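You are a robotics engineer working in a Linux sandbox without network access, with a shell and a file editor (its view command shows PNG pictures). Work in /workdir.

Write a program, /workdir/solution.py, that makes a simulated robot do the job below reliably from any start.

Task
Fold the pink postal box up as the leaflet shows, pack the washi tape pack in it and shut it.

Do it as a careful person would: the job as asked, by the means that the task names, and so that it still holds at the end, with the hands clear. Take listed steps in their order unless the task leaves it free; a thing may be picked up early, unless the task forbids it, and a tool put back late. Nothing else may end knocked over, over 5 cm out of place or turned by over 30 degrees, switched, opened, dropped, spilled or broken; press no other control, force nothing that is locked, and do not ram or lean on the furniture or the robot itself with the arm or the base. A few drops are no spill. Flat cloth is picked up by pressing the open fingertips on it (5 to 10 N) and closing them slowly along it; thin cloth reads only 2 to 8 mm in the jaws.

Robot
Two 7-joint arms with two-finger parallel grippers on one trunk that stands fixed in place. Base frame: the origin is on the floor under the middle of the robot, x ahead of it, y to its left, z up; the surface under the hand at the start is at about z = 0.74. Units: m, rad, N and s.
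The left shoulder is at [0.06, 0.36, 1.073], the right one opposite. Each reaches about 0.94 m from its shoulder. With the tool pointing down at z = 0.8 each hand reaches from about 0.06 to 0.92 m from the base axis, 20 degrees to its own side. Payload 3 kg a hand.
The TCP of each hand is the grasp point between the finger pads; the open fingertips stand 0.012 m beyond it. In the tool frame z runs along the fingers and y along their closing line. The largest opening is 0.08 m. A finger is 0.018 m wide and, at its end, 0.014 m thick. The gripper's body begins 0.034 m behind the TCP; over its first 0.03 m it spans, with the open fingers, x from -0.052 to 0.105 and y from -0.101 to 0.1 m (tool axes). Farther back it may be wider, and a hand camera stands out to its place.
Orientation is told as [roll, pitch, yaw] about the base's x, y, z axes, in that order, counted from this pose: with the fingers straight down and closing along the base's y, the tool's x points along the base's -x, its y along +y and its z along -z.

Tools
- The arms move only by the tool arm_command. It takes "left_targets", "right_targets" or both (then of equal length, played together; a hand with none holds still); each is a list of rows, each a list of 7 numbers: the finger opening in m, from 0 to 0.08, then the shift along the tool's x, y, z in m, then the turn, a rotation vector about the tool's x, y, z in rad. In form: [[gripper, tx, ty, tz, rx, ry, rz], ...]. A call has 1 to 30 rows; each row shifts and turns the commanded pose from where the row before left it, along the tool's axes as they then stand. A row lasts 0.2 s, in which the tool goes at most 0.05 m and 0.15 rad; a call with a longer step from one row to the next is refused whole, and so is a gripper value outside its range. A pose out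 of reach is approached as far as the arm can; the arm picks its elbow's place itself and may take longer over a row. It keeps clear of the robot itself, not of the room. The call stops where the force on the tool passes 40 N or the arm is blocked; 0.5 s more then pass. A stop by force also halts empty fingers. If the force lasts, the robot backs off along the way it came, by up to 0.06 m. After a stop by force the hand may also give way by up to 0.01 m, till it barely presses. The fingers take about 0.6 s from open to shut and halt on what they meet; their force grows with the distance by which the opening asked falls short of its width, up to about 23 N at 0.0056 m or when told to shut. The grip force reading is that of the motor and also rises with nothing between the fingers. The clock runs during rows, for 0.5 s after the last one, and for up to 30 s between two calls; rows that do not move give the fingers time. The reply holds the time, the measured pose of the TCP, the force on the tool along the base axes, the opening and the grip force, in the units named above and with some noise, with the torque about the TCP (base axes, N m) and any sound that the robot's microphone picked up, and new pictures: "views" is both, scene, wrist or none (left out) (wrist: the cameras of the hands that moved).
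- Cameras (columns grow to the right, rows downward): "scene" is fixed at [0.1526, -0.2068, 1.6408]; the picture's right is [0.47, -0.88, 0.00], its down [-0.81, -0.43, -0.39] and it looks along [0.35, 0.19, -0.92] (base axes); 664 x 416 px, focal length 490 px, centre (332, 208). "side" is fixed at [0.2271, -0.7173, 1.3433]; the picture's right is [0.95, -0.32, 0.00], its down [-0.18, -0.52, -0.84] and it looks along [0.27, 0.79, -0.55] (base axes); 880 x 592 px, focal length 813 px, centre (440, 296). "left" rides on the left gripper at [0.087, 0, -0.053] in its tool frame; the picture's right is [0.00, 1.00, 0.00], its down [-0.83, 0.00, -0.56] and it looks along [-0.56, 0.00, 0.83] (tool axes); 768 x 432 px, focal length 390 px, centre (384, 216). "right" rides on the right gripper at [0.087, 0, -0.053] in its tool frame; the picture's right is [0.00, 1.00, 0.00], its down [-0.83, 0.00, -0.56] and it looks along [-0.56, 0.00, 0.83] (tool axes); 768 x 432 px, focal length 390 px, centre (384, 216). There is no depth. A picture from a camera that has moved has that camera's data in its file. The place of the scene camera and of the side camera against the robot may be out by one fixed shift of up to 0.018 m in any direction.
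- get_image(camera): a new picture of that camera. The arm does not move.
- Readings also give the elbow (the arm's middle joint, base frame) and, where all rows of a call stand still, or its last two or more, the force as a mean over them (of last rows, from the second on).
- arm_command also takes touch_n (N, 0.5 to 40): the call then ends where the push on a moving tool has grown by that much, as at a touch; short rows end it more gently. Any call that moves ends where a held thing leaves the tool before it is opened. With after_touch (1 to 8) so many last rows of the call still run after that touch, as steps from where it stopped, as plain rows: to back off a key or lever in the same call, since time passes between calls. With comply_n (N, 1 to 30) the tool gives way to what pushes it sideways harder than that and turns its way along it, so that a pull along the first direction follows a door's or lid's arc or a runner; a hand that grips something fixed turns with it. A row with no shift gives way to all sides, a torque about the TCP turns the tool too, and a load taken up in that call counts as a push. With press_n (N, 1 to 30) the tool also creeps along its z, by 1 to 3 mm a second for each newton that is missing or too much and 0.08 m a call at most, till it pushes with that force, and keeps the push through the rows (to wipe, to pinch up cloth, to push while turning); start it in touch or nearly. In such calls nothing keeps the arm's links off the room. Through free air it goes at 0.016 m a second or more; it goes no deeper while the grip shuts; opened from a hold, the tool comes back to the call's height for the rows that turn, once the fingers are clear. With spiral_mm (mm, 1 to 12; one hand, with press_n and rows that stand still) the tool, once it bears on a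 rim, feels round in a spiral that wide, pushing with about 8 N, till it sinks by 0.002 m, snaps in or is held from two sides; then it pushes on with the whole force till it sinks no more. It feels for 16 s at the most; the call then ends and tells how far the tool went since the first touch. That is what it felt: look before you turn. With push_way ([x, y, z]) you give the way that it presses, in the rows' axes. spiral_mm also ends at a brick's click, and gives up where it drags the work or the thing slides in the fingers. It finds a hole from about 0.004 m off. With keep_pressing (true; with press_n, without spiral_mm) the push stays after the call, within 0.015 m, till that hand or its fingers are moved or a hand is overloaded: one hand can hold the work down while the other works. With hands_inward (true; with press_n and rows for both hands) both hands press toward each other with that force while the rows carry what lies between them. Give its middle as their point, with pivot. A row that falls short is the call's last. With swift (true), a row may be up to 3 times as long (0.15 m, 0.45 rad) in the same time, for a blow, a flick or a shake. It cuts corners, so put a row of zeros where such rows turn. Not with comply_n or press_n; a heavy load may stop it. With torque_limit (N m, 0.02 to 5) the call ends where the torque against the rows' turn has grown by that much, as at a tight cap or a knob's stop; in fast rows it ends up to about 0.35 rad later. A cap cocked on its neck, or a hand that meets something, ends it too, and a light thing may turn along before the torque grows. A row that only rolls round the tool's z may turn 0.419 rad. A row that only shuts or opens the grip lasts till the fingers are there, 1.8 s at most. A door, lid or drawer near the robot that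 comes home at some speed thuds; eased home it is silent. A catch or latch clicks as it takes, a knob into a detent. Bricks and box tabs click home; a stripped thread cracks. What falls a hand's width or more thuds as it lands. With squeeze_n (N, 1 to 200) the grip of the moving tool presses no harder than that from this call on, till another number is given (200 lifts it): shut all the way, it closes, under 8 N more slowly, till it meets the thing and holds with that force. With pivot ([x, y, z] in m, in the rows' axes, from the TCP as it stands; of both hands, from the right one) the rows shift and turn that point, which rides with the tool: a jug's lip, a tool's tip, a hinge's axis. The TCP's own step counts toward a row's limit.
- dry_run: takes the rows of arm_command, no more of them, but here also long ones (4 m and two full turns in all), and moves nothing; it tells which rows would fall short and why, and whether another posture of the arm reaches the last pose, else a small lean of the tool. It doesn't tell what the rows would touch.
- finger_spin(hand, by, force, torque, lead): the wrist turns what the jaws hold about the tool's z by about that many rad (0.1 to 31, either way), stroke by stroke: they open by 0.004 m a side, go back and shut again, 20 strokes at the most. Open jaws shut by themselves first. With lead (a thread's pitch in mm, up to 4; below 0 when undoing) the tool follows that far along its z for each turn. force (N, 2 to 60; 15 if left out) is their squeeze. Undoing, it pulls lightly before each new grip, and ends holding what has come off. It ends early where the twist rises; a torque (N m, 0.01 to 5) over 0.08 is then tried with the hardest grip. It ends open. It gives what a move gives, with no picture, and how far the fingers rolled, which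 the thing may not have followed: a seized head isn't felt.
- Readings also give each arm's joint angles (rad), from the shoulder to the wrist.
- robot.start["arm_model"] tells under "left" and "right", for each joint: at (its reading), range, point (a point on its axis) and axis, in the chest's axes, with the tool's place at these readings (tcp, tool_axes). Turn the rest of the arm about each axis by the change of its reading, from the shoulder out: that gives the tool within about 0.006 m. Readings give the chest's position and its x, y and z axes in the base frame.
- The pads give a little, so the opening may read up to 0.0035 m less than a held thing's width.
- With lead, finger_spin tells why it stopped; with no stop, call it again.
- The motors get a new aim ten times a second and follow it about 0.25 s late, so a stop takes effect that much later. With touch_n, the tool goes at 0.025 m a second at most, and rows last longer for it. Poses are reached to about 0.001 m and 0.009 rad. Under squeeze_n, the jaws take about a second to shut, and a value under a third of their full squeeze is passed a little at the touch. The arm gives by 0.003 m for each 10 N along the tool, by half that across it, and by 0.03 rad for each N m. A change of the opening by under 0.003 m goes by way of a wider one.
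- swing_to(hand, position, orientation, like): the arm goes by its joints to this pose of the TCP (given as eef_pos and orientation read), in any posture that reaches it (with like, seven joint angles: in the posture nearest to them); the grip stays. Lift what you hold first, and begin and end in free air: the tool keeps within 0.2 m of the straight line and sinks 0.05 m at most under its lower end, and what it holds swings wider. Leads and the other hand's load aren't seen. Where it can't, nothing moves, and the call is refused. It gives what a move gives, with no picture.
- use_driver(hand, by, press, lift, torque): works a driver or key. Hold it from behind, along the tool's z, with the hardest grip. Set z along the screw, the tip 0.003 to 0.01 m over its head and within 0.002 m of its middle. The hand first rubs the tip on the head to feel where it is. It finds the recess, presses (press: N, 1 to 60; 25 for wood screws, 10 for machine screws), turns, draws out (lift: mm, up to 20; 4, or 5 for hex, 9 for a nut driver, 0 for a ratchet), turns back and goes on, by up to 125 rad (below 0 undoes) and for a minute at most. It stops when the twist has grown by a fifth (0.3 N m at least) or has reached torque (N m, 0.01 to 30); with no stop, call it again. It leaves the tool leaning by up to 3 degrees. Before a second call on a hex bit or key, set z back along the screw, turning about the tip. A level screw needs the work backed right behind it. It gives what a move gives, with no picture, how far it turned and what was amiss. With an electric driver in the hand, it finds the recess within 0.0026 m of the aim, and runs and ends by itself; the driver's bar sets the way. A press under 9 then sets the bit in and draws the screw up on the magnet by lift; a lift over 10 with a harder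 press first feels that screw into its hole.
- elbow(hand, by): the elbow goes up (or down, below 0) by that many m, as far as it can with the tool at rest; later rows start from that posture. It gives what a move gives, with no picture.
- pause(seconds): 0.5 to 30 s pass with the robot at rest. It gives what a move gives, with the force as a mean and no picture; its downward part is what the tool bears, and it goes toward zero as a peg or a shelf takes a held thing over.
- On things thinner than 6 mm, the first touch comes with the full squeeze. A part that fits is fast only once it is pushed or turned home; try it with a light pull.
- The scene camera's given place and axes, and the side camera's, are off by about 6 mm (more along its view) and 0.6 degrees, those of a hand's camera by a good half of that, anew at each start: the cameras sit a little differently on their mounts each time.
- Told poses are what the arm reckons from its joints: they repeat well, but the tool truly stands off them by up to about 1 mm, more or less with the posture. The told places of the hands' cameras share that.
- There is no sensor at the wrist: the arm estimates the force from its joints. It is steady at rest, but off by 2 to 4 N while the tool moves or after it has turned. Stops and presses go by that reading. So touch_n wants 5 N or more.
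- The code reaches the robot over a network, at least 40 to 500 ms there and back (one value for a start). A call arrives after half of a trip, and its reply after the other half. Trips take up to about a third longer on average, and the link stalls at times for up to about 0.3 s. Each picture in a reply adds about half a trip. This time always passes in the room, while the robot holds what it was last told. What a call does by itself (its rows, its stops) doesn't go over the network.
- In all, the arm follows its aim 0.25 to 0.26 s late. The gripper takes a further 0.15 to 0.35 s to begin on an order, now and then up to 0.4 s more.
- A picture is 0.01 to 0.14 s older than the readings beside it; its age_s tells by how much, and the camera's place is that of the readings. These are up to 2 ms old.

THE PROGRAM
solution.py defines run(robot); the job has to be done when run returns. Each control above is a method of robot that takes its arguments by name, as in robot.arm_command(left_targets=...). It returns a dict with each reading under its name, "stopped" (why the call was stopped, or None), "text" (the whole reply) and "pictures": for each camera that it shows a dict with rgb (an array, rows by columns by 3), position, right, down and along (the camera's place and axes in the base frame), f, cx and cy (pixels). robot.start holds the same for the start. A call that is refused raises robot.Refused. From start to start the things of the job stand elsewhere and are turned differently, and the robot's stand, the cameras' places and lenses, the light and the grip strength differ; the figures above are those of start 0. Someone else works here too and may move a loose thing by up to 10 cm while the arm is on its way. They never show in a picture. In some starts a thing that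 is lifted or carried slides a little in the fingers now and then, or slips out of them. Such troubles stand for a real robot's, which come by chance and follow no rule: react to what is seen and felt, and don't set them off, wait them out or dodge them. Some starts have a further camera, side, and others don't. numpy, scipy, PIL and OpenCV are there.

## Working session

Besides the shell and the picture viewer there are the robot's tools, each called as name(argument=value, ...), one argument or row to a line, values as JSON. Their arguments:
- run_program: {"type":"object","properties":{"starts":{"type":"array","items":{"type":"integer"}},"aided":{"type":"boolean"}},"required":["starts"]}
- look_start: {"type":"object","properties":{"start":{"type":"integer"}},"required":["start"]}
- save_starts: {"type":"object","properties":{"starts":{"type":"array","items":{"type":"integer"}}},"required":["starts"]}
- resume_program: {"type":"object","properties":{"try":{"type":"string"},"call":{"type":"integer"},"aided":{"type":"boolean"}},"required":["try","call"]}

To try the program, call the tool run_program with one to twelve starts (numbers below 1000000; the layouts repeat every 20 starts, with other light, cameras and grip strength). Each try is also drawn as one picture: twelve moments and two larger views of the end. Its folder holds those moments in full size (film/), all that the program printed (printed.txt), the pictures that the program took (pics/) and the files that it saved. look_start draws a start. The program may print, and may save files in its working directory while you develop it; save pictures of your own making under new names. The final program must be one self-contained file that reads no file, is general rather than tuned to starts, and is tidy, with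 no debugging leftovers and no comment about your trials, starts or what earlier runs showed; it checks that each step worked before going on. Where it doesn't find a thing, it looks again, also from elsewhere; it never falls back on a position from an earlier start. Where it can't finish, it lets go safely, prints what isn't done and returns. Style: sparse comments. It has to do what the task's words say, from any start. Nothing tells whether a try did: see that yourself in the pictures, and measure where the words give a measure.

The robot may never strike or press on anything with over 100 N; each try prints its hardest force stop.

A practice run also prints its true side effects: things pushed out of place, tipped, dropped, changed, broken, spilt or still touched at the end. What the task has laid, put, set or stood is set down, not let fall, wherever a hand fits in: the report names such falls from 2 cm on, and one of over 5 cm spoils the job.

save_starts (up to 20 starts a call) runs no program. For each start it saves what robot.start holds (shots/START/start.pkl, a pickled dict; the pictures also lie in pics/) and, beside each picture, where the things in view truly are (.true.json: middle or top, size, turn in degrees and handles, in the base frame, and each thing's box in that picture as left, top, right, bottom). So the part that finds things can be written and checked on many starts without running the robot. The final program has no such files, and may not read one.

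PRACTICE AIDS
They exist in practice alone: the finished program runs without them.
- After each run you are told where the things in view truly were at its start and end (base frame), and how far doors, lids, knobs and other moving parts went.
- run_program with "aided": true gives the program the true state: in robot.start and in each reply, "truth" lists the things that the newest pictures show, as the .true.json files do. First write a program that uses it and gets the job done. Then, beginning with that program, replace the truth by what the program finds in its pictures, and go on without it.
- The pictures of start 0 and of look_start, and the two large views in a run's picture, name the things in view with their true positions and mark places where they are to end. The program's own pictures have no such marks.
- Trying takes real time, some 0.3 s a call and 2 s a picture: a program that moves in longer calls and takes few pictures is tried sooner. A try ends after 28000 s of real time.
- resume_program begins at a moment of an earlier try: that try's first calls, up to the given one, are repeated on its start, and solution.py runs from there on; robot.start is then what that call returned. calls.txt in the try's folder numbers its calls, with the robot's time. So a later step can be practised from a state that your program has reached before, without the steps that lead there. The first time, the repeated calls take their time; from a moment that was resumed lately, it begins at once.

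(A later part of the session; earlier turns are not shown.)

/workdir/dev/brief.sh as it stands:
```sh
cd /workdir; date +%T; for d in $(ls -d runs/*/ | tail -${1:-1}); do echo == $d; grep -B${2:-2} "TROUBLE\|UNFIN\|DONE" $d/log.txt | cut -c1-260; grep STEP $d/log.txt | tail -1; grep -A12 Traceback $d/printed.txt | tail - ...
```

run_program(
  starts=[3,8,17,18,11],
  aided=true,
)

```text
start 3: the program ran to its end; ended at 792 s after 474 calls; force stops 4, the hardest at 45 N; side effects: none; picture: runs/071_start3/film.png
truly, at the start (base frame, m): pink postal box middle [0.494, -0.013, 0.741], turned 102.0 degrees; washi tape pack middle [0.733, 0.068, 0.75], turned -172.0 degrees; pink postal box inside top [0.49, -0.014, 0.742], turned 102.0 degrees; pink postal box left inner wall middle [0.529, -0.176, 0.741], turned to 0.0 degrees (shut 90.0, open 0.0); pink postal box left wall top middle [0.523, -0.151, 0.741], turned to 0.0 degrees (shut 90.0, open 0.0); leaflet middle [0.833, -0.217, 0.873], turned -92.0 degrees; pink postal box left outer wall middle [0.518, -0.125, 0.741], turned to -0.0 degrees (shut 90.0, open 0.0); pink postal box left front ear middle [0.591, -0.106, 0.741], turned to -0.0 degrees (shut 90.0, open 0.0); pink postal box left back ear middle [0.443, -0.138, 0.741], turned to 0.0 degrees (shut 90.0, open 0.0); pink postal box right front ear middle [0.545, 0.112, 0.741], turned to -0.0 degrees (shut 90.0, open 0.0); letter peg middle [0.58, -0.55, 0.767], turned -90.0 degrees; pink postal box right inner wall middle [0.459, 0.151, 0.741], turned to -0.0 degrees (shut 90.0, open 0.0); letter peg middle [0.525, -0.55, 0.767], turned -90.0 degrees; pink postal box right wall top middle [0.464, 0.125, 0.741],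 turned to -0.0 degrees (shut 90.0, open 0.0); letter rack middle [0.525, -0.55, 0.75], turned -90.0 degrees; pink postal box right outer wall middle [0.47, 0.1, 0.741], turned to -0.0 degrees (shut 90.0, open 0.0)
truly, at the end (base frame, m): pink postal box middle [0.429, -0.076, 0.741], turned -86.0 degrees; washi tape pack middle [0.428, -0.076, 0.752], turned 93.0 degrees; pink postal box left wall top middle [0.423, 0.013, 0.789], turned to 87.8 degrees (shut 90.0, open 0.0); pink postal box right wall top middle [0.434, -0.164, 0.789], turned to 90.5 degrees (shut 90.0, open 0.0); pink postal box left lid wing middle [0.423, 0.005, 0.772], turned to 96.1 degrees (shut 90.0, open 0.0); pink postal box left outer wall middle [0.423, 0.015, 0.765], turned to 89.4 degrees (shut 90.0, open 0.0); pink postal box right back ear middle [0.465, -0.162, 0.763], turned to 89.5 degrees (shut 90.0, open 0.0); pink postal box right lid wing middle [0.433, -0.157, 0.771], turned to 94.1 degrees (shut 90.0, open 0.0); pink postal box right outer wall middle [0.434, -0.167, 0.765], turned to 89.5 degrees (shut 90.0, open 0.0); pink postal box left inner wall middle [0.424, 0.01, 0.766], turned to 91.3 degrees (shut 90.0, open 0.0); pink postal box right inner wall middle [0.434, -0.162, 0.765], turned to 89.7 degrees (shut 90.0, open 0.0); pink postal box right front ear middle [0.404, -0.166, 0.764], turned to 89.5 degrees (shut 90.0, open 0.0); pink postal box lid middle [0.43, -0.076, 0.789], turned to 90.0 degrees (shut 90.0, open 0.0); pink postal box back wall middle [0.482, -0.073, 0.765], turned to 90.0 degrees (shut 90.0, open 0.0); pink postal box tuck flap middle [0.378, -0.079, 0.768], turned to 89.4 degrees (shut 90.0, open 0.0); pink postal box front wall middle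 [0.375, -0.079, 0.765], turned to 89.6 degrees (shut 90.0, open 0.0)
truly, parts that move: pink postal box left inner wall turns from 90 (shut) to 0 (open) degrees: 0 at the start, 0 to 107.3 on the way, 91.3 at the end; pink postal box left wall top turns from 90 (shut) to 0 (open) degrees: 0 at the start, 0 to 89.4 on the way, 87.8 at the end; pink postal box left outer wall turns from 90 (shut) to 0 (open) degrees: -0 at the start, -1.4 to 90.3 on the way, 89.4 at the end; pink postal box left front ear turns from 90 (shut) to 0 (open) degrees: -0 at the start, -17.5 to 152.4 on the way, 89.5 at the end; pink postal box left back ear turns from 90 (shut) to 0 (open) degrees: 0 at the start, -38 to 149.9 on the way, 89.5 at the end; pink postal box right front ear turns from 90 (shut) to 0 (open) degrees: -0 at the start, -17.5 to 152.1 on the way, 89.5 at the end; pink postal box right inner wall turns from 90 (shut) to 0 (open) degrees: -0 at the start, -0 to 99.1 on the way, 89.7 at the end; pink postal box right wall top turns from 90 (shut) to 0 (open) degrees: -0 at the start, -0.2 to 94.7 on the way, 90.5 at the end
moving the pack aside: not done yet
sliding the blank: stopped in row 5 (left hand): the force on the tool passed its limit at 45 N (the readings are from after the stop); the commanded pose is now the measured one
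sliding the blank: stopped in row 3 (left hand): the force on the tool passed its limit at 40 N (the readings are from after the stop); the commanded pose is now the measured one
folding the front wall: stopped in row 7 (right hand): the force on the tool passed its limit at 40 N (the readings are from after the stop); the commanded pose is now the measured one

start 8: the program ran to its end; ended at 815 s after 643 calls; force stops 0; side effects: none; picture: runs/071_start8/film.png
truly, at the start (base frame, m): pink postal box middle [0.379, -0.09, 0.741], turned -134.0 degrees; washi tape pack middle [0.532, 0.106, 0.75], turned 148.0 degrees; pink postal box inside top [0.382, -0.092, 0.742], turned -134.0 degrees; leaflet middle [0.729, -0.096, 0.873], turned -89.0 degrees; pink postal box tuck flap middle [0.543, -0.247, 0.741], turned to -0.0 degrees (shut 90.0, open 0.0); pink postal box lid middle [0.491, -0.196, 0.741], turned to -0.0 degrees (shut 90.0, open 0.0); pink postal box left lid wing middle [0.561, -0.125, 0.741], turned to 0.0 degrees (shut 90.0, open 0.0); pink postal box right lid wing middle [0.423, -0.27, 0.741], turned to 0.0 degrees (shut 90.0, open 0.0); pink postal box back wall middle [0.435, -0.143, 0.741], turned to -0.0 degrees (shut 90.0, open 0.0); pink postal box left back ear middle [0.511, -0.062, 0.741], turned to 0.0 degrees (shut 90.0, open 0.0); letter peg middle [0.48, -0.5, 0.767], turned -90.0 degrees; pink postal box right back ear middle [0.357, -0.223, 0.741], turned to 0.0 degrees (shut 90.0, open 0.0); pink postal box left inner wall middle [0.495, 0.031, 0.741], turned to 0.0 degrees (shut 90.0, open 0.0); pink postal box left wall top middle [0.477, 0.012, 0.741], turned to 0.0 degrees (shut 90.0,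 open 0.0); pink postal box left front ear middle [0.402, 0.043, 0.741], turned to -0.0 degrees (shut 90.0, open 0.0); letter peg middle [0.425, -0.5, 0.767], turned -90.0 degrees
truly, at the end (base frame, m): pink postal box middle [0.379, -0.09, 0.741], turned -134.0 degrees; washi tape pack middle [0.565, 0.128, 0.75], turned -180.0 degrees; pink postal box inside top [0.382, -0.092, 0.742], turned -134.0 degrees; pink postal box right back ear middle [0.357, -0.223, 0.741], turned to 0.0 degrees (shut 90.0, open 0.0); pink postal box left front ear middle [0.402, 0.043, 0.741], turned to -0.0 degrees (shut 90.0, open 0.0); pink postal box left inner wall middle [0.495, 0.031, 0.741], turned to 0.0 degrees (shut 90.0, open 0.0); pink postal box left wall top middle [0.477, 0.012, 0.741], turned to 0.0 degrees (shut 90.0, open 0.0); pink postal box right lid wing middle [0.423, -0.27, 0.741], turned to 0.0 degrees (shut 90.0, open 0.0); pink postal box right wall top middle [0.282, -0.192, 0.741], turned to 0.0 degrees (shut 90.0, open 0.0); pink postal box left outer wall middle [0.459, -0.007, 0.741], turned to -0.0 degrees (shut 90.0, open 0.0); pink postal box right outer wall middle [0.3, -0.173, 0.741], turned to -0.0 degrees (shut 90.0, open 0.0); pink postal box right inner wall middle [0.264, -0.21, 0.741], turned to 0.0 degrees (shut 90.0, open 0.0); pink postal box back wall middle [0.435, -0.143, 0.741], turned to -0.0 degrees (shut 90.0, open 0.0); pink postal box lid middle [0.491, -0.196, 0.741], turned to -0.0 degrees (shut 90.0, open 0.0); pink postal box left back ear middle [0.511, -0.062, 0.741], turned to 0.0 degrees (shut 90.0, open 0.0); pink postal box front wall middle [0.324, -0.036, 0.741], turned to 0.0 degrees (shut 90.0, open 0.0)
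truly, parts that move: pink postal box tuck flap turns from 90 (shut) to 0 (open) degrees: -0 at the start, -0 to -0 on the way, -0 at the end; pink postal box lid turns from 90 (shut) to 0 (open) degrees: -0 at the start, -0 to -0 on the way, -0 at the end; pink postal box left lid wing turns from 90 (shut) to 0 (open) degrees: 0 at the start, 0 to 0 on the way, 0 at the end; pink postal box right lid wing turns from 90 (shut) to 0 (open) degrees: 0 at the start, 0 to 0 on the way, 0 at the end; pink postal box back wall turns from 90 (shut) to 0 (open) degrees: -0 at the start, -0 to -0 on the way, -0 at the end; pink postal box left back ear turns from 90 (shut) to 0 (open) degrees: 0 at the start, 0 to 0 on the way, 0 at the end; pink postal box right back ear turns from 90 (shut) to 0 (open) degrees: 0 at the start, 0 to 0 on the way, 0 at the end; pink postal box left inner wall turns from 90 (shut) to 0 (open) degrees: 0 at the start, 0 to 0 on the way, 0 at the end
sliding the blank: a pose is out of reach
sliding the blank: a pose is out of reach
sliding the blank: a pose is out of reach
sliding the blank: a pose is out of reach
sliding the blank: a pose is out of reach
sliding the blank: a pose is out of reach
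sliding the blank: a pose is out of reach
folding the front wall: the blank doesn't come to the table's edge
sliding the blank: a pose is out of reach
sliding the blank: a pose is out of reach
sliding the blank: a pose is out of reach
sliding the blank: a pose is out of reach
sliding the blank: a pose is out of reach
sliding the blank: a pose is out of reach
sliding the blank: a pose is out of reach
folding the front wall: the blank doesn't come to the table's edge
sliding the blank: a pose is out of reach
sliding the blank: a pose is out of reach
sliding the blank: a pose is out of reach
sliding the blank: a pose is out of reach
sliding the blank: a pose is out of reach
sliding the blank: a pose is out of reach
sliding the blank: a pose is out of reach
folding the front wall: the blank doesn't come to the table's edge
sliding the blank: a pose is out of reach
sliding the blank: a pose is out of reach
sliding the blank: a pose is out of reach
sliding the blank: a pose is out of reach
sliding the blank: a pose is out of reach
sliding the blank: a pose is out of reach
sliding the blank: a pose is out of reach
folding the front wall: the blank doesn't come to the table's edge
sliding the blank: a pose is out of reach
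sliding the blank: a pose is out of reach
sliding the blank: a pose is out of reach
sliding the blank: a pose is out of reach
sliding the blank: a pose is out of reach
sliding the blank: a pose is out of reach
sliding the blank: a pose is out of reach
folding the front wall: the blank doesn't come to the table's edge

start 17: the program ran to its end; ended at 721 s after 383 calls; force stops 2, the hardest at 40 N; side effects: none; picture: runs/071_start17/film.png
truly, at the start (base frame, m): pink postal box middle [0.433, -0.08, 0.741], turned -55.0 degrees; washi tape pack middle [0.494, 0.127, 0.752], turned -3.0 degrees; pink postal box inside top [0.436, -0.078, 0.742], turned -55.0 degrees; pink postal box right inner wall middle [0.529, -0.217, 0.741], turned to 0.0 degrees (shut 90.0, open 0.0); pink postal box right wall top middle [0.514, -0.196, 0.741], turned to 0.0 degrees (shut 90.0, open 0.0); pink postal box right front ear middle [0.435, -0.215, 0.741], turned to -0.0 degrees (shut 90.0, open 0.0); pink postal box right outer wall middle [0.499, -0.174, 0.741], turned to -0.0 degrees (shut 90.0, open 0.0); pink postal box right back ear middle [0.559, -0.128, 0.741], turned to 0.0 degrees (shut 90.0, open 0.0); pink postal box left lid wing middle [0.503, 0.091, 0.741], turned to -0.0 degrees (shut 90.0, open 0.0); pink postal box front wall middle [0.369, -0.125, 0.741], turned to 0.0 degrees (shut 90.0, open 0.0); pink postal box left back ear middle [0.431, 0.054, 0.741], turned to 0.0 degrees (shut 90.0, open 0.0); letter peg middle [0.53, -0.5, 0.767], turned -90.0 degrees; letter peg middle [0.475, -0.5, 0.767], turned -90.0 degrees; letter peg middle [0.42, -0.5, 0.767], turned -90.0 degrees; pink postal box right lid wing middle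 [0.618, -0.073, 0.741], turned to 0.0 degrees (shut 90.0, open 0.0); letter rack middle [0.475, -0.5, 0.75], turned -90.0 degrees
truly, at the end (base frame, m): pink postal box middle [0.396, -0.039, 0.741], turned -86.0 degrees; washi tape pack middle [0.394, -0.04, 0.752], turned 94.0 degrees; pink postal box inside top [0.4, -0.038, 0.742], turned -86.0 degrees; pink postal box left wall top middle [0.389, 0.05, 0.789], turned to 86.8 degrees (shut 90.0, open 0.0); pink postal box right wall top middle [0.402, -0.127, 0.789], turned to 87.9 degrees (shut 90.0, open 0.0); pink postal box left lid wing middle [0.388, 0.042, 0.772], turned to 95.8 degrees (shut 90.0, open 0.0); pink postal box left outer wall middle [0.389, 0.052, 0.765], turned to 89.4 degrees (shut 90.0, open 0.0); pink postal box right lid wing middle [0.4, -0.12, 0.771], turned to 94.6 degrees (shut 90.0, open 0.0); pink postal box right outer wall middle [0.402, -0.129, 0.765], turned to 89.5 degrees (shut 90.0, open 0.0); pink postal box left inner wall middle [0.39, 0.047, 0.766], turned to 92.4 degrees (shut 90.0, open 0.0); pink postal box right inner wall middle [0.402, -0.125, 0.766], turned to 92.3 degrees (shut 90.0, open 0.0); pink postal box right front ear middle [0.372, -0.129, 0.764], turned to 89.5 degrees (shut 90.0, open 0.0); pink postal box lid middle [0.396, -0.039, 0.789], turned to 89.1 degrees (shut 90.0, open 0.0); pink postal box back wall middle [0.449, -0.035, 0.765], turned to 90.9 degrees (shut 90.0, open 0.0); pink postal box tuck flap middle [0.344, -0.043, 0.768], turned to 90.4 degrees (shut 90.0, open 0.0); pink postal box front wall middle [0.342, -0.043, 0.765], turned to 89.6 degrees (shut 90.0, open 0.0)
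truly, parts that move: pink postal box right inner wall turns from 90 (shut) to 0 (open) degrees: 0 at the start, 0 to 104.2 on the way, 92.3 at the end; pink postal box right wall top turns from 90 (shut) to 0 (open) degrees: 0 at the start, 0 to 90.4 on the way, 87.9 at the end; pink postal box right front ear turns from 90 (shut) to 0 (open) degrees: -0 at the start, -13.4 to 153.4 on the way, 89.5 at the end; pink postal box right outer wall turns from 90 (shut) to 0 (open) degrees: -0 at the start, -0.1 to 90.5 on the way, 89.5 at the end; pink postal box right back ear turns from 90 (shut) to 0 (open) degrees: 0 at the start, -36 to 150.4 on the way, 89.5 at the end; pink postal box left lid wing turns from 90 (shut) to 0 (open) degrees: -0 at the start, -0 to 163.4 on the way, 95.8 at the end; pink postal box front wall turns from 90 (shut) to 0 (open) degrees: 0 at the start, -0.7 to 144.1 on the way, 89.6 at the end; pink postal box left back ear turns from 90 (shut) to 0 (open) degrees: 0 at the start, -36.2 to 147.7 on the way, 89.5 at the end
moving the pack aside: the left hand has lost its grip

start 18: the program ran to its end; ended at 800 s after 639 calls; force stops 0; side effects: none; picture: runs/071_start18/film.png
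truly, at the start (base frame, m): pink postal box middle [0.684, -0.105, 0.741], turned 162.0 degrees; washi tape pack middle [0.702, 0.075, 0.75], turned -124.0 degrees; pink postal box inside top [0.683, -0.109, 0.742], turned 162.0 degrees; pink postal box lid middle [0.636, -0.251, 0.741], turned to -0.0 degrees (shut 90.0, open 0.0); pink postal box tuck flap middle [0.613, -0.321, 0.741], turned to -0.0 degrees (shut 90.0, open 0.0); pink postal box right lid wing middle [0.54, -0.222, 0.741], turned to 0.0 degrees (shut 90.0, open 0.0); pink postal box back wall middle [0.66, -0.179, 0.741], turned to -0.0 degrees (shut 90.0, open 0.0); pink postal box left lid wing middle [0.731, -0.284, 0.741], turned to 0.0 degrees (shut 90.0, open 0.0); pink postal box right back ear middle [0.554, -0.142, 0.741], turned to 0.0 degrees (shut 90.0, open 0.0); pink postal box left back ear middle [0.766, -0.211, 0.741], turned to 0.0 degrees (shut 90.0, open 0.0); letter peg middle [0.67, -0.5, 0.767], turned -90.0 degrees; pink postal box right outer wall middle [0.574, -0.069, 0.741], turned to -0.0 degrees (shut 90.0, open 0.0); pink postal box right wall top middle [0.549, -0.061, 0.741], turned to -0.0 degrees (shut 90.0, open 0.0); letter peg middle [0.725, -0.5, 0.767], turned -90.0 degrees; pink postal box left outer wall middle [0.793, -0.14, 0.741], turned to -0.0 degrees (shut 90.0, open 0.0); pink postal box right inner wall middle [0.525, -0.053, 0.741], turned to -0.0 degrees (shut 90.0, open 0.0)
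truly, at the end (base frame, m): pink postal box middle [0.684, -0.105, 0.741], turned 162.0 degrees; washi tape pack middle [0.8, 0.127, 0.75], turned 0.0 degrees; pink postal box inside top [0.683, -0.109, 0.742], turned 162.0 degrees; pink postal box right back ear middle [0.554, -0.142, 0.741], turned to 0.0 degrees (shut 90.0, open 0.0); pink postal box front wall middle [0.708, -0.031, 0.741], turned to 0.0 degrees (shut 90.0, open 0.0); pink postal box right inner wall middle [0.525, -0.053, 0.741], turned to -0.0 degrees (shut 90.0, open 0.0); pink postal box right wall top middle [0.549, -0.061, 0.741], turned to -0.0 degrees (shut 90.0, open 0.0); pink postal box right outer wall middle [0.574, -0.069, 0.741], turned to -0.0 degrees (shut 90.0, open 0.0); pink postal box left front ear middle [0.813, -0.067, 0.741], turned to -0.0 degrees (shut 90.0, open 0.0); pink postal box right lid wing middle [0.54, -0.222, 0.741], turned to 0.0 degrees (shut 90.0, open 0.0); pink postal box left outer wall middle [0.793, -0.14, 0.741], turned to -0.0 degrees (shut 90.0, open 0.0); pink postal box left wall top middle [0.818, -0.148, 0.741], turned to 0.0 degrees (shut 90.0, open 0.0); pink postal box right front ear middle [0.601, 0.002, 0.741], turned to -0.0 degrees (shut 90.0, open 0.0); pink postal box back wall middle [0.66, -0.179, 0.741], turned to -0.0 degrees (shut 90.0, open 0.0); pink postal box left inner wall middle [0.843, -0.156, 0.741], turned to 0.0 degrees (shut 90.0, open 0.0); pink postal box lid middle [0.636, -0.251, 0.741], turned to -0.0 degrees (shut 90.0, open 0.0)
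truly, parts that move: pink postal box lid turns from 90 (shut) to 0 (open) degrees: -0 at the start, -0 to -0 on the way, -0 at the end; pink postal box tuck flap turns from 90 (shut) to 0 (open) degrees: -0 at the start, -0 to -0 on the way, -0 at the end; pink postal box right lid wing turns from 90 (shut) to 0 (open) degrees: 0 at the start, 0 to 0 on the way, 0 at the end; pink postal box back wall turns from 90 (shut) to 0 (open) degrees: -0 at the start, -0 to -0 on the way, -0 at the end; pink postal box left lid wing turns from 90 (shut) to 0 (open) degrees: 0 at the start, 0 to 0 on the way, 0 at the end; pink postal box right back ear turns from 90 (shut) to 0 (open) degrees: 0 at the start, 0 to 0 on the way, 0 at the end; pink postal box left back ear turns from 90 (shut) to 0 (open) degrees: 0 at the start, 0 to 0 on the way, 0 at the end; pink postal box right outer wall turns from 90 (shut) to 0 (open) degrees: -0 at the start, -0 to -0 on the way, -0 at the end
sliding the blank: a pose is out of reach
sliding the blank: a pose is out of reach
sliding the blank: a pose is out of reach
sliding the blank: a pose is out of reach
sliding the blank: a pose is out of reach
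sliding the blank: a pose is out of reach
sliding the blank: a pose is out of reach
folding the front wall: the blank doesn't come to the table's edge
sliding the blank: a pose is out of reach
sliding the blank: a pose is out of reach
sliding the blank: a pose is out of reach
sliding the blank: a pose is out of reach
sliding the blank: a pose is out of reach
sliding the blank: a pose is out of reach
sliding the blank: a pose is out of reach
folding the front wall: the blank doesn't come to the table's edge
sliding the blank: a pose is out of reach
sliding the blank: a pose is out of reach
sliding the blank: a pose is out of reach
sliding the blank: a pose is out of reach
sliding the blank: a pose is out of reach
sliding the blank: a pose is out of reach
sliding the blank: a pose is out of reach
folding the front wall: the blank doesn't come to the table's edge
sliding the blank: a pose is out of reach
sliding the blank: a pose is out of reach
sliding the blank: a pose is out of reach
sliding the blank: a pose is out of reach
sliding the blank: a pose is out of reach
sliding the blank: a pose is out of reach
sliding the blank: a pose is out of reach
folding the front wall: the blank doesn't come to the table's edge
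sliding the blank: a pose is out of reach
sliding the blank: a pose is out of reach
sliding the blank: a pose is out of reach
sliding the blank: a pose is out of reach
sliding the blank: a pose is out of reach
sliding the blank: a pose is out of reach
sliding the blank: a pose is out of reach
folding the front wall: the blank doesn't come to the table's edge

start 11: the program ran to its end; ended at 811 s after 444 calls; force stops 5, the hardest at 50 N; side effects: none; picture: runs/071_start11/film.png
truly, at the start (base frame, m): pink postal box middle [0.471, -0.323, 0.741], turned -41.0 degrees; washi tape pack middle [0.499, -0.021, 0.75], turned 53.0 degrees; pink postal box inside top [0.474, -0.32, 0.742], turned -41.0 degrees; pink postal box left lid wing middle [0.497, -0.139, 0.741], turned to 0.0 degrees (shut 90.0, open 0.0); letter peg middle [0.47, -0.6, 0.767], turned -90.0 degrees; pink postal box right front ear middle [0.506, -0.453, 0.741], turned to -0.0 degrees (shut 90.0, open 0.0); pink postal box left back ear middle [0.436, -0.193, 0.741], turned to 0.0 degrees (shut 90.0, open 0.0); letter peg middle [0.525, -0.6, 0.767], turned -90.0 degrees; pink postal box front wall middle [0.421, -0.381, 0.741], turned to 0.0 degrees (shut 90.0, open 0.0); pink postal box tuck flap middle [0.62, -0.151, 0.741], turned to -0.0 degrees (shut 90.0, open 0.0); pink postal box lid middle [0.572, -0.206, 0.741], turned to -0.0 degrees (shut 90.0, open 0.0); letter rack middle [0.525, -0.6, 0.75], turned -90.0 degrees; pink postal box right outer wall middle [0.558, -0.398, 0.741], turned to -0.0 degrees (shut 90.0, open 0.0); letter peg middle [0.58, -0.6, 0.767], turned -90.0 degrees; pink postal box right wall top middle [0.578, -0.415,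 0.741], turned to 0.0 degrees (shut 90.0, open 0.0); pink postal box right inner wall middle [0.597, -0.432, 0.741], turned to 0.0 degrees (shut 90.0, open 0.0)
truly, at the end (base frame, m): pink postal box right wall top middle [0.454, -0.212, 0.789], turned to 89.1 degrees (shut 90.0, open 0.0); pink postal box left wall top middle [0.443, -0.035, 0.789], turned to 85.6 degrees (shut 90.0, open 0.0); pink postal box right lid wing middle [0.451, -0.204, 0.775], turned to 96.4 degrees (shut 90.0, open 0.0); pink postal box left lid wing middle [0.441, -0.043, 0.775], turned to 94.9 degrees (shut 90.0, open 0.0); pink postal box right outer wall middle [0.454, -0.215, 0.765], turned to 89.5 degrees (shut 90.0, open 0.0); pink postal box left outer wall middle [0.443, -0.033, 0.765], turned to 89.4 degrees (shut 90.0, open 0.0); pink postal box right inner wall middle [0.454, -0.21, 0.766], turned to 91.0 degrees (shut 90.0, open 0.0); pink postal box left inner wall middle [0.443, -0.038, 0.766], turned to 93.5 degrees (shut 90.0, open 0.0); pink postal box lid middle [0.45, -0.124, 0.793], turned to 85.9 degrees (shut 90.0, open 0.0); pink postal box back wall middle [0.502, -0.12, 0.765], turned to 90.2 degrees (shut 90.0, open 0.0); pink postal box tuck flap middle [0.397, -0.127, 0.775], turned to 93.1 degrees (shut 90.0, open 0.0); pink postal box front wall middle [0.395, -0.127, 0.765], turned to 89.5 degrees (shut 90.0, open 0.0); letter peg middle [0.47, -0.6, 0.767], turned -90.0 degrees; letter peg middle [0.525, -0.6, 0.767], turned -90.0 degrees; letter peg middle [0.58, -0.6, 0.767], turned -90.0 degrees; letter rack middle [0.525, -0.6, 0.75], turned -90.0 degrees
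truly, parts that move: pink postal box left lid wing turns from 90 (shut) to 0 (open) degrees: 0 at the start, -0.1 to 163 on the way, 94.9 at the end; pink postal box right front ear turns from 90 (shut) to 0 (open) degrees: -0 at the start, -18.2 to 153.5 on the way, 89.5 at the end; pink postal box left back ear turns from 90 (shut) to 0 (open) degrees: 0 at the start, -35 to 147.4 on the way, 89.5 at the end; pink postal box front wall turns from 90 (shut) to 0 (open) degrees: 0 at the start, -2.1 to 145.5 on the way, 89.5 at the end; pink postal box tuck flap turns from 90 (shut) to 0 (open) degrees: -0 at the start, -0 to 149.4 on the way, 93.1 at the end; pink postal box lid turns from 90 (shut) to 0 (open) degrees: -0 at the start, -111.1 to 90.4 on the way, 85.9 at the end; pink postal box right outer wall turns from 90 (shut) to 0 (open) degrees: -0 at the start, -0 to 90.5 on the way, 89.5 at the end; pink postal box right wall top turns from 90 (shut) to 0 (open) degrees: 0 at the start, 0 to 94.2 on the way, 89.1 at the end
moving the pack aside: the left hand has lost its grip
sliding the blank: stopped in row 3 (left hand): the force on the tool passed its limit at 50 N (the readings are from after the stop); the commanded pose is now the measured one
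folding the front wall: a pose is out of reach
folding the front wall: stopped in row 9 (right hand): the force on the tool passed its limit at 40 N (the readings are from after the stop); the commanded pose is now the measured one
shutting the lid: not done yet
shutting the lid: stopped in row 2 (left hand): the force on the tool passed its limit at 40 N (the readings are from after the stop); the commanded pose is now the measured one
shutting the lid: stopped in row 2 (left hand): the force on the tool passed its limit at 43 N (the readings are from after the stop); the commanded pose is now the measured one
shutting the lid: stopped in row 4 (left hand): the force on the tool passed its limit at 40 N (the readings are from after the stop); the commanded pose is now the measured one
```

```bash
cd /workdir && sh dev/brief.sh 5 | cut -c1-250 | head -90
```

```text
03:45:06
== runs/071_start11/
  21:36 lift_pack+12 l[-177 246 9] e[-0.2 0.4 -0.2] F[-1 -1 -2] g43.2 |[0 0 1] 0/0
  22:39 clear_pack+3 l[-140 301 24] e[-57.1 -90.2 0.8] F[0 -2 -1] g0.0 |[0 0 1] 0/0 !!stopped in row 9 (left hand): the held thing left the tool; the commanded pose is now the measured one
TROUBLE the left hand has lost its grip
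--
  77:133 rise+2 r[21 -12 199] e[0.2 0.2 -0.6] F[1 -2 -1] g0.0 |[-136 44 1] -42/0
  78:135 view+3 l[-218 44 212] e[-17.6 13.8 -3.3] F[-1 1 -3] g14.1 |[-136 44 1] -42/0 !!left hand out of reach, approached as far as the arm can: row 3 (row 3: the arm would meet the other arm; shor
TROUBLE a pose is out of reach
--
  101:167 fold_front+18 l[-38.8 -114.1 -12.3] e[1.2 0.5 0.0] F[0 -1 -2] g30.0 |[0 0 1] 0/0
  102:170 fold_front+20 l[-40.2 -103.0 -3.9] e[-0.2 -3.6 -9.5] F[0 -2 -5] g30.0 |[-1 3 3] 0/2 front=3 !!stopped in row 9 (right hand): the force on the tool passed its limit at 40 N (the readings are from after the
TROUBLE stopped in row 9 (right hand): the force on the tool passed its limit at 40 N (the readings are from after the stop); the commanded pose is now the me
--
  397:745 shut_lid+20 l[0 -33 44] e[0.3 -0.3 0.5] F[3 -3 -3] g18.6 |[0 18 1] 0/0 tuck=91 lid=88
  398:746 shut_lid+22 l[1 -33 40] e[1.0 -5.0 -38.3] F[3 -4 -3] g18.6 |[-1 19 1] -2/0 tuck=89 lid=90 !!stopped in row 2 (left hand): the force on the tool passed its limit at 40 N (the readings are from after the 
TROUBLE stopped in row 2 (left hand): the force on the tool passed its limit at 40 N (the readings are from after the stop); the commanded pose is now the mea
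--
  415:772 shut_lid+20 l[2 -44 44] e[2.4 -11.4 2.3] F[1 -21 7] g18.9 |[0 0 1] 0/0
  416:773 shut_lid+22 l[3 -45 44] e[3.1 -16.9 -34.2] F[3 -4 -2] g18.9 |[0 0 1] 0/0 !!stopped in row 2 (left hand): the force on the tool passed its limit at 43 N (the readings are from after the 
TROUBLE stopped in row 2 (left hand): the force on the tool passed its limit at 43 N (the readings are from after the stop); the commanded pose is now the mea
--
  432:796 shut_lid+19 l[-1 -53 52] e[-0.6 0.2 -0.8] F[4 -4 -2] g43.8 |[0 0 1] 0/0
  433:797 shut_lid+20 l[0 -43 43] e[0.2 -10.3 1.6] F[4 -3 -3] g30.0 |[0 0 1] 0/0 !!stopped in row 4 (left hand): the force on the tool passed its limit at 40 N (the readings are from after the 
TROUBLE stopped in row 4 (left hand): the force on the tool passed its limit at 40 N (the readings are from after the stop); the commanded pose is now the mea
--
  439:807 view+3 swing_to |[0 0 1] 0/0
  440:809 view+3 swing_to |[0 0 1] 0/0
DONE
STEP shutting the lid 372 {'box': [434.0, -125.0, -85.0], 'edge': 325, 'end': 75, 'holder': None, 'locked': {'left', 'right'}}
== runs/071_start17/
  21:34 lift_pack+12 l[-134 169 9] e[0.1 0.0 -0.3] F[0 1 0] g43.6 |[1 -1 1] 0/0
  22:36 clear_pack+3 l[-65 268 24] e[-0.2 0.2 0.4] F[0 0 0] g0.0 |[1 -1 1] 0/0 !!stopped in row 6 (left hand): the held thing left the tool; the commanded pose is now the measured one
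TROUBLE the left hand has lost its grip
--
  379:716 view+3 swing_to |[-1 -3 1] -1/0
  380:719 shut_lid+30 pause l[-200 30 215] e[0.0 0.0 -0.1] F[0 0 -1] g55.9 r[200 30 214] e[-0.1 0.0 0.0] F[1 1 0] g30.4 |[-1 -3 1] -1/0
DONE
STEP shutting the lid 365 {'box': [399.0, -40.0, -85.0], 'edge': 275, 'end': 175, 'holder': None, 'locked': {'left', 'right'}}
== runs/071_start18/
  145:201 withdraw+17 r[158 74 174] e[-0.4 0.1 0.4] F[1 -1 -1] g0.0 |[0 0 1] 0/0
  146:202 rise+2 r[158 73 220] e[0.4 -0.6 0.8] F[1 -1 0] g0.0 |[0 0 1] 0/0
TROUBLE the blank doesn't come to the table's edge
--
  268:350 withdraw+17 r[158 74 174] e[0.0 -0.1 -0.2] F[2 -1 -1] g0.0 |[0 0 1] 0/0
  269:351 rise+2 r[158 73 219] e[-0.1 -0.6 -0.3] F[1 -1 0] g0.0 |[0 0 1] 0/0
TROUBLE the blank doesn't come to the table's edge
--
  391:496 withdraw+17 r[157 74 174] e[-1.0 -0.2 0.2] F[2 -2 -1] g0.0 |[0 0 1] 0/0
  392:498 rise+2 r[157 73 219] e[-0.4 -0.9 0.2] F[1 -1 0] g0.0 |[0 0 1] 0/0
TROUBLE the blank doesn't come to the table's edge
--
  514:651 withdraw+17 r[158 73 174] e[-0.2 -0.3 0.0] F[1 -1 0] g0.0 |[0 0 1] 0/0
  515:652 rise+2 r[158 73 219] e[0.4 -0.5 0.1] F[2 -2 -2] g0.0 |[0 0 1] 0/0
TROUBLE the blank doesn't come to the table's edge
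--
  637:799 withdraw+17 r[158 74 174] e[-0.2 1.3 -0.6] F[2 -2 -1] g0.0 |[0 0 1] 0/0
  638:800 rise+2 r[158 73 219] e[0.1 -0.3 -0.4] F[1 -2 -1] g0.0 |[0 0 1] 0/0
TROUBLE the blank doesn't come to the table's edge
UNFINISHED folding the front wall, folding the back wall, folding the r
STEP folding the front wall 27 {'box': [684.0, -105.0, 162.0], 'edge': 525, 'end': 175, 'holder': None, 'locked': set()}
== runs/071_start3/
  186:280 fold_front+18 l[-39.8 -114.8 -11.7] e[0.2 -0.3 0.6] F[0 -2 -1] g29.9 |[0 0 1] 0/0
  187:282 fold_front+20 l[-40.3 -104.4 -8.6] e[-0.3 -5.0 -14.2] F[1 -3 -2] g29.9 |[0 2 1] 0/0 !!stopped in row 7 (right hand): the force on the tool passed its limit at 40 N (the readings are from after the
TROUBLE stopped in row 7 (right hand): the force on the tool passed its limit at 40 N (the readings are from after the stop); the commanded pose is now the me
--
  470:788 view+3 swing_to |[1 -5 1] -1/0
  471:792 shut_lid+30 pause l[-200 30 215] e[-0.1 -0.1 0.1] F[0 -2 -1] g56.1 r[200 30 215] e[0.2 -0.1 0.2] F[1 -4 -2] g30.3 |[1 -5 1] -1/0
DONE
STEP shutting the lid 456 {'box': [434.0, -75.0, -85.0], 'edge': 325, 'end': 125, 'holder': None, 'locked': {'right', 'left'}}
== runs/071_start8/
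  145:194 withdraw+17 r[150 77 109] e[-0.1 -0.2 -0.4] F[3 2 0] g0.0 |[0 0 1] 0/0
  146:195 rise+2 r[133 84 201] e[0.0 -0.9 0.6] F[3 2 1] g0.0 |[0 0 1] 0/0
TROUBLE the blank doesn't come to the table's edge
--
  269:349 withdraw+17 r[150 76 109] e[-0.3 0.1 0.4] F[2 0 0] g0.0 |[0 0 1] 0/0
  270:351 rise+2 r[132 84 200] e[0.2 0.3 0.0] F[3 2 -1] g0.0 |[0 0 1] 0/0
TROUBLE the blank doesn't come to the table's edge
--
  393:504 withdraw+17 r[150 77 109] e[-0.2 0.0 0.7] F[4 0 0] g0.0 |[0 0 1] 0/0
  394:506 rise+2 r[132 85 200] e[0.2 -0.4 -0.2] F[4 -1 -2] g0.0 |[0 0 1] 0/0
TROUBLE the blank doesn't come to the table's edge
--
  517:659 withdraw+17 r[150 76 109] e[-0.1 -0.3 0.0] F[3 1 -1] g0.0 |[0 0 1] 0/0
  518:660 rise+2 r[133 84 201] e[0.2 -0.4 0.6] F[3 0 -1] g0.0 |[0 0 1] 0/0
TROUBLE the blank doesn't come to the table's edge
--
  641:813 withdraw+17 r[150 76 109] e[-0.6 0.1 -0.1] F[4 -1 0] g0.0 |[0 0 1] 0/0
  642:815 rise+2 r[132 83 200] e[-0.1 -1.2 -0.2] F[2 2 -1] g0.0 |[0 0 1] 0/0
TROUBLE the blank doesn't come to the table's edge
```

```bash
cd /workdir && sed -n '/STEP folding the front/,$p' runs/071_start8/log.txt | head -14 | cut -c1-280; sed -n '/STEP folding the front/,$p' runs/071_start18/log.txt | head -12 | cut -c1-280;  sed -n '/STEP folding the tuck/,$p' runs/071_start11/log.txt | head -46 | tail -36| cut -c1-200
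```

```text
STEP folding the front wall 27 {'box': [379.0, -90.0, -134.0], 'edge': 225, 'end': 175, 'holder': None, 'locked': set()}
  28:44 view+3 swing_to |[0 0 1] 0/0
  29:46 view+3 swing_to |[0 0 1] 0/0
  33:48 slide+22 l[-200 30 215] e[-0.1 0.6 0.0] F[-3 3 2] g0.0 |[0 0 1] 0/0
  34:50 slide+22 r[122 56 215] e[0.1 0.3 0.0] F[4 2 -2] g0.0 |[0 0 1] 0/0
  35:52 slide+23 swing_to |[0 0 1] 0/0
  36:56 hover+3 swing_to |[0 0 1] 0/0
  40:58 slide+25 l[-158 -71 52] e[0.0 -0.3 47.9] F[0 1 0] g0.0 r[150 77 59] e[-6.2 3.2 54.9] F[4 1 1] g0.0 |[0 0 1] 0/0 !!right hand out of reach, approached as far as the arm can: row 4 (row 4: joint 4 at its end (1 is at the shoul
  41:60 withdraw+17 l[-158 -71 102] e[-0.2 0.1 0.3] F[1 0 -1] g0.0 |[0 0 1] 0/0
  42:61 rise+2 l[-158 -72 201] e[0.6 -0.6 0.7] F[1 1 -1] g0.0 |[0 0 1] 0/0
  43:63 withdraw+17 r[150 77 109] e[-0.1 0.3 0.2] F[3 1 -2] g0.0 |[0 0 1] 0/0
  44:64 rise+2 r[133 84 200] e[0.3 0.0 0.3] F[3 2 -1] g0.0 |[0 0 1] 0/0
  45:68 view+3 swing_to |[0 0 1] 0/0
  46:70 view+3 swing_to |[0 0 1] 0/0
STEP folding the front wall 27 {'box': [684.0, -105.0, 162.0], 'edge': 525, 'end': 175, 'holder': None, 'locked': set()}
  28:44 view+3 swing_to |[0 0 1] 0/0
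  29:47 view+3 swing_to |[0 0 1] 0/0
  33:49 slide+22 l[62 -160 215] e[0.1 0.0 0.2] F[-1 0 -1] g0.0 |[0 0 1] 0/0
  34:51 slide+22 r[-62 220 215] e[-0.2 -0.1 -0.5] F[0 -3 -1] g0.0 |[0 0 1] 0/0
  35:54 slide+23 swing_to |[0 0 1] 0/0
  36:56 hover+3 swing_to |[0 0 1] 0/0
  40:58 slide+25 l[-52 -90 129] e[99.7 -18.9 125.3] F[1 1 1] g0.0 r[158 73 125] e[0.3 -0.3 120.6] F[0 -1 1] g0.0 |[0 0 1] 0/0 !!left hand out of reach, approached as far as the arm can: row 1 (row 1: the arm is stretched; short by 0.007 m
  41:60 withdraw+17 l[-51 -91 179] e[1.8 -1.2 -0.3] F[1 1 0] g0.0 |[0 0 1] 0/0
  42:64 rise+2 l[-41 -93 223] e[2.1 -0.7 -1.0] F[1 0 -2] g0.0 |[0 0 1] 0/0
  43:65 withdraw+17 r[158 74 174] e[-0.4 0.9 -0.1] F[1 -1 0] g0.0 |[0 0 1] 0/0
  44:66 rise+2 r[158 73 220] e[-0.5 -0.3 0.6] F[1 -2 0] g0.0 |[0 0 1] 0/0
  356:660 raise_lid+15 l[-45 139 151] e[0.0 0.1 0.2] F[1 -4 -3] g1.5 |[0 0 1] 0/0 tuck=10
  357:663 raise_lid+16 l[-44 153 111] e[0.9 0.4 1.1] F[3 -3 -1] g1.5 |[0 0 1] 0/0 tuck=79 lid=-64
  358:665 raise_lid+17 l[-46 141 112] e[-1.3 4.2 2.1] F[-1 2 1] g1.5 |[0 -3 1] 1/0 lid=-70 back=92
  359:667 raise_lid+18 l[-45 131 101] e[-0.3 -0.1 0.8] F[5 -4 -3] g1.5 |[0 0 1] 0/0 tuck=121
  360:670 raise_lid+19 pause l[-45 131 101] e[-0.2 -0.1 0.5] F[4 -4 -3] g1.5 r[89 -32 32] e[0.1 -0.2 0.1] F[-2 1 0] g6.3 |[0 0 1] 0/0
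  361:672 raise_lid+20 l[-45 4 166] e[0.2 0.0 0.6] F[4 -3 -1] g1.5 |[0 -1 1] 0/0 tuck=38 lid=15
  362:681 raise_lid+21 pause l[-45 4 166] e[0.3 0.1 0.5] F[3 -4 -1] g1.5 r[89 -33 32] e[0.1 -0.4 0.0] F[-1 0 2] g6.3 |[0 -1 1] 0/0
  363:683 raise_lid+22 l[-45 41 169] e[-0.4 0.3 0.5] F[3 -3 -2] g1.5 |[0 0 1] 0/0 tuck=57 lid=-5
  364:684 raise_lid+23 l[-45 40 169] e[-0.4 0.2 0.5] F[2 -3 -2] g30.3 |[0 0 1] 0/0
  365:686 raise_lid+24 l[-144 9 215] e[0.7 0.4 1.0] F[3 -2 -4] g30.3 |[0 0 1] 0/0 rI=91
  366:687 release+3 r[89 -32 32] e[0.0 0.0 0.0] F[0 -1 2] g30.3 |[0 0 1] 0/0
  367:690 rise+2 r[88 -30 162] e[0.6 -0.2 0.0] F[-2 1 2] g30.3 |[0 0 1] 0/0
  368:693 view+3 swing_to |[0 0 1] 0/0
  369:696 view+3 swing_to |[0 0 1] 0/0
STEP shutting the lid 372 {'box': [434.0, -125.0, -85.0], 'edge': 325, 'end': 75, 'holder': None, 'locked': {'left', 'right'}}
  373:700 shut_lid+13 swing_to |[0 0 1] 0/0
  374:701 shut_lid+14 l[-200 30 215] e[-0.1 -0.1 -0.1] F[1 -1 -1] g44.4 |[0 0 1] 0/0
  377:704 shut_lid+18 swing_to |[0 0 1] 0/0
  378:706 shut_lid+19 l[0 66 169] e[-0.3 -0.2 -0.4] F[1 -2 -1] g35.4 |[0 0 1] 0/0
  379:709 shut_lid+20 l[-1 48 136] e[-0.6 0.9 1.0] F[1 -2 4] g16.5 |[0 0 1] 0/0 tuck=138 lid=-0
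  380:712 shut_lid+22 l[0 -26 79] e[-0.5 1.5 0.8] F[2 -2 -2] g16.5 |[1 -7 1] 0/0 tuck=149 lid=63 rT=89
  381:714 shut_lid+23 l[-1 -30 67] e[-1.0 1.2 0.5] F[3 -4 -2] g16.8 |[0 -7 1] 0/0 lid=72
  382:716 shut_lid+24 l[-1 -56 48] e[-1.2 1.2 -0.3] F[1 -3 0] g55.5 |[0 -12 1] 1/0 tuck=89 lid=90
  383:722 shut_lid+26 pause l[-1 -56 48] e[-1.3 1.4 -0.3] F[0 -3 -1] g55.5 r[274 -28 220] e[0.2 0.0 -0.3] F[-1 -1 1] g30.3 |[0 -12 1] 1/0
  384:724 shut_lid+27 l[-1 -56 178] e[-1.2 0.6 -0.2] F[2 -2 -4] g55.5 |[0 -12 1] 1/0 tuck=94 lid=84
  385:726 view+3 swing_to |[0 -12 1] 1/0
  386:728 view+3 swing_to |[0 -12 1] 1/0
  387:732 shut_lid+30 pause l[-200 30 215] e[0.5 0.0 0.2] F[2 -2 -4] g55.5 r[200 30 215] e[0.0 -0.2 0.1] F[1 -2 2] g30.3 |[0 -12 1] 1/0
  391:736 shut_lid+13 swing_to |[0 0 1] 0/0
  392:737 shut_lid+14 l[-199 46 215] e[0.3 0.0 0.2] F[1 -3 -3] g43.5 |[0 0 1] 0/0
  395:740 shut_lid+18 swing_to |[0 0 1] 0/0
  396:742 shut_lid+19 l[-1 -53 54] e[-0.8 -0.1 -0.7] F[4 -3 -2] g43.5 |[0 0 1] 0/0
  397:745 shut_lid+20 l[0 -33 44] e[0.3 -0.3 0.5] F[3 -3 -3] g18.6 |[0 18 1] 0/0 tuck=91 lid=88
  398:746 shut_lid+22 l[1 -33 40] e[1.0 -5.0 -38.3] F[3 -4 -3] g18.6 |[-1 19 1] -2/0 tuck=89 lid=90 !!stopped in row 2 (left hand): the force on the tool passed its limit at 40 N (the readings are fro
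TROUBLE stopped in row 2 (left hand): the force on the tool passed its limit at 40 N (the readings are from after the stop); the commanded pose is now the mea
  400:748 withdraw+14 l[1 -33 40] e[-0.2 -0.1 0.2] F[1 -3 -4] g30.6 |[-1 19 1] -2/0 tuck=92 lid=87
```

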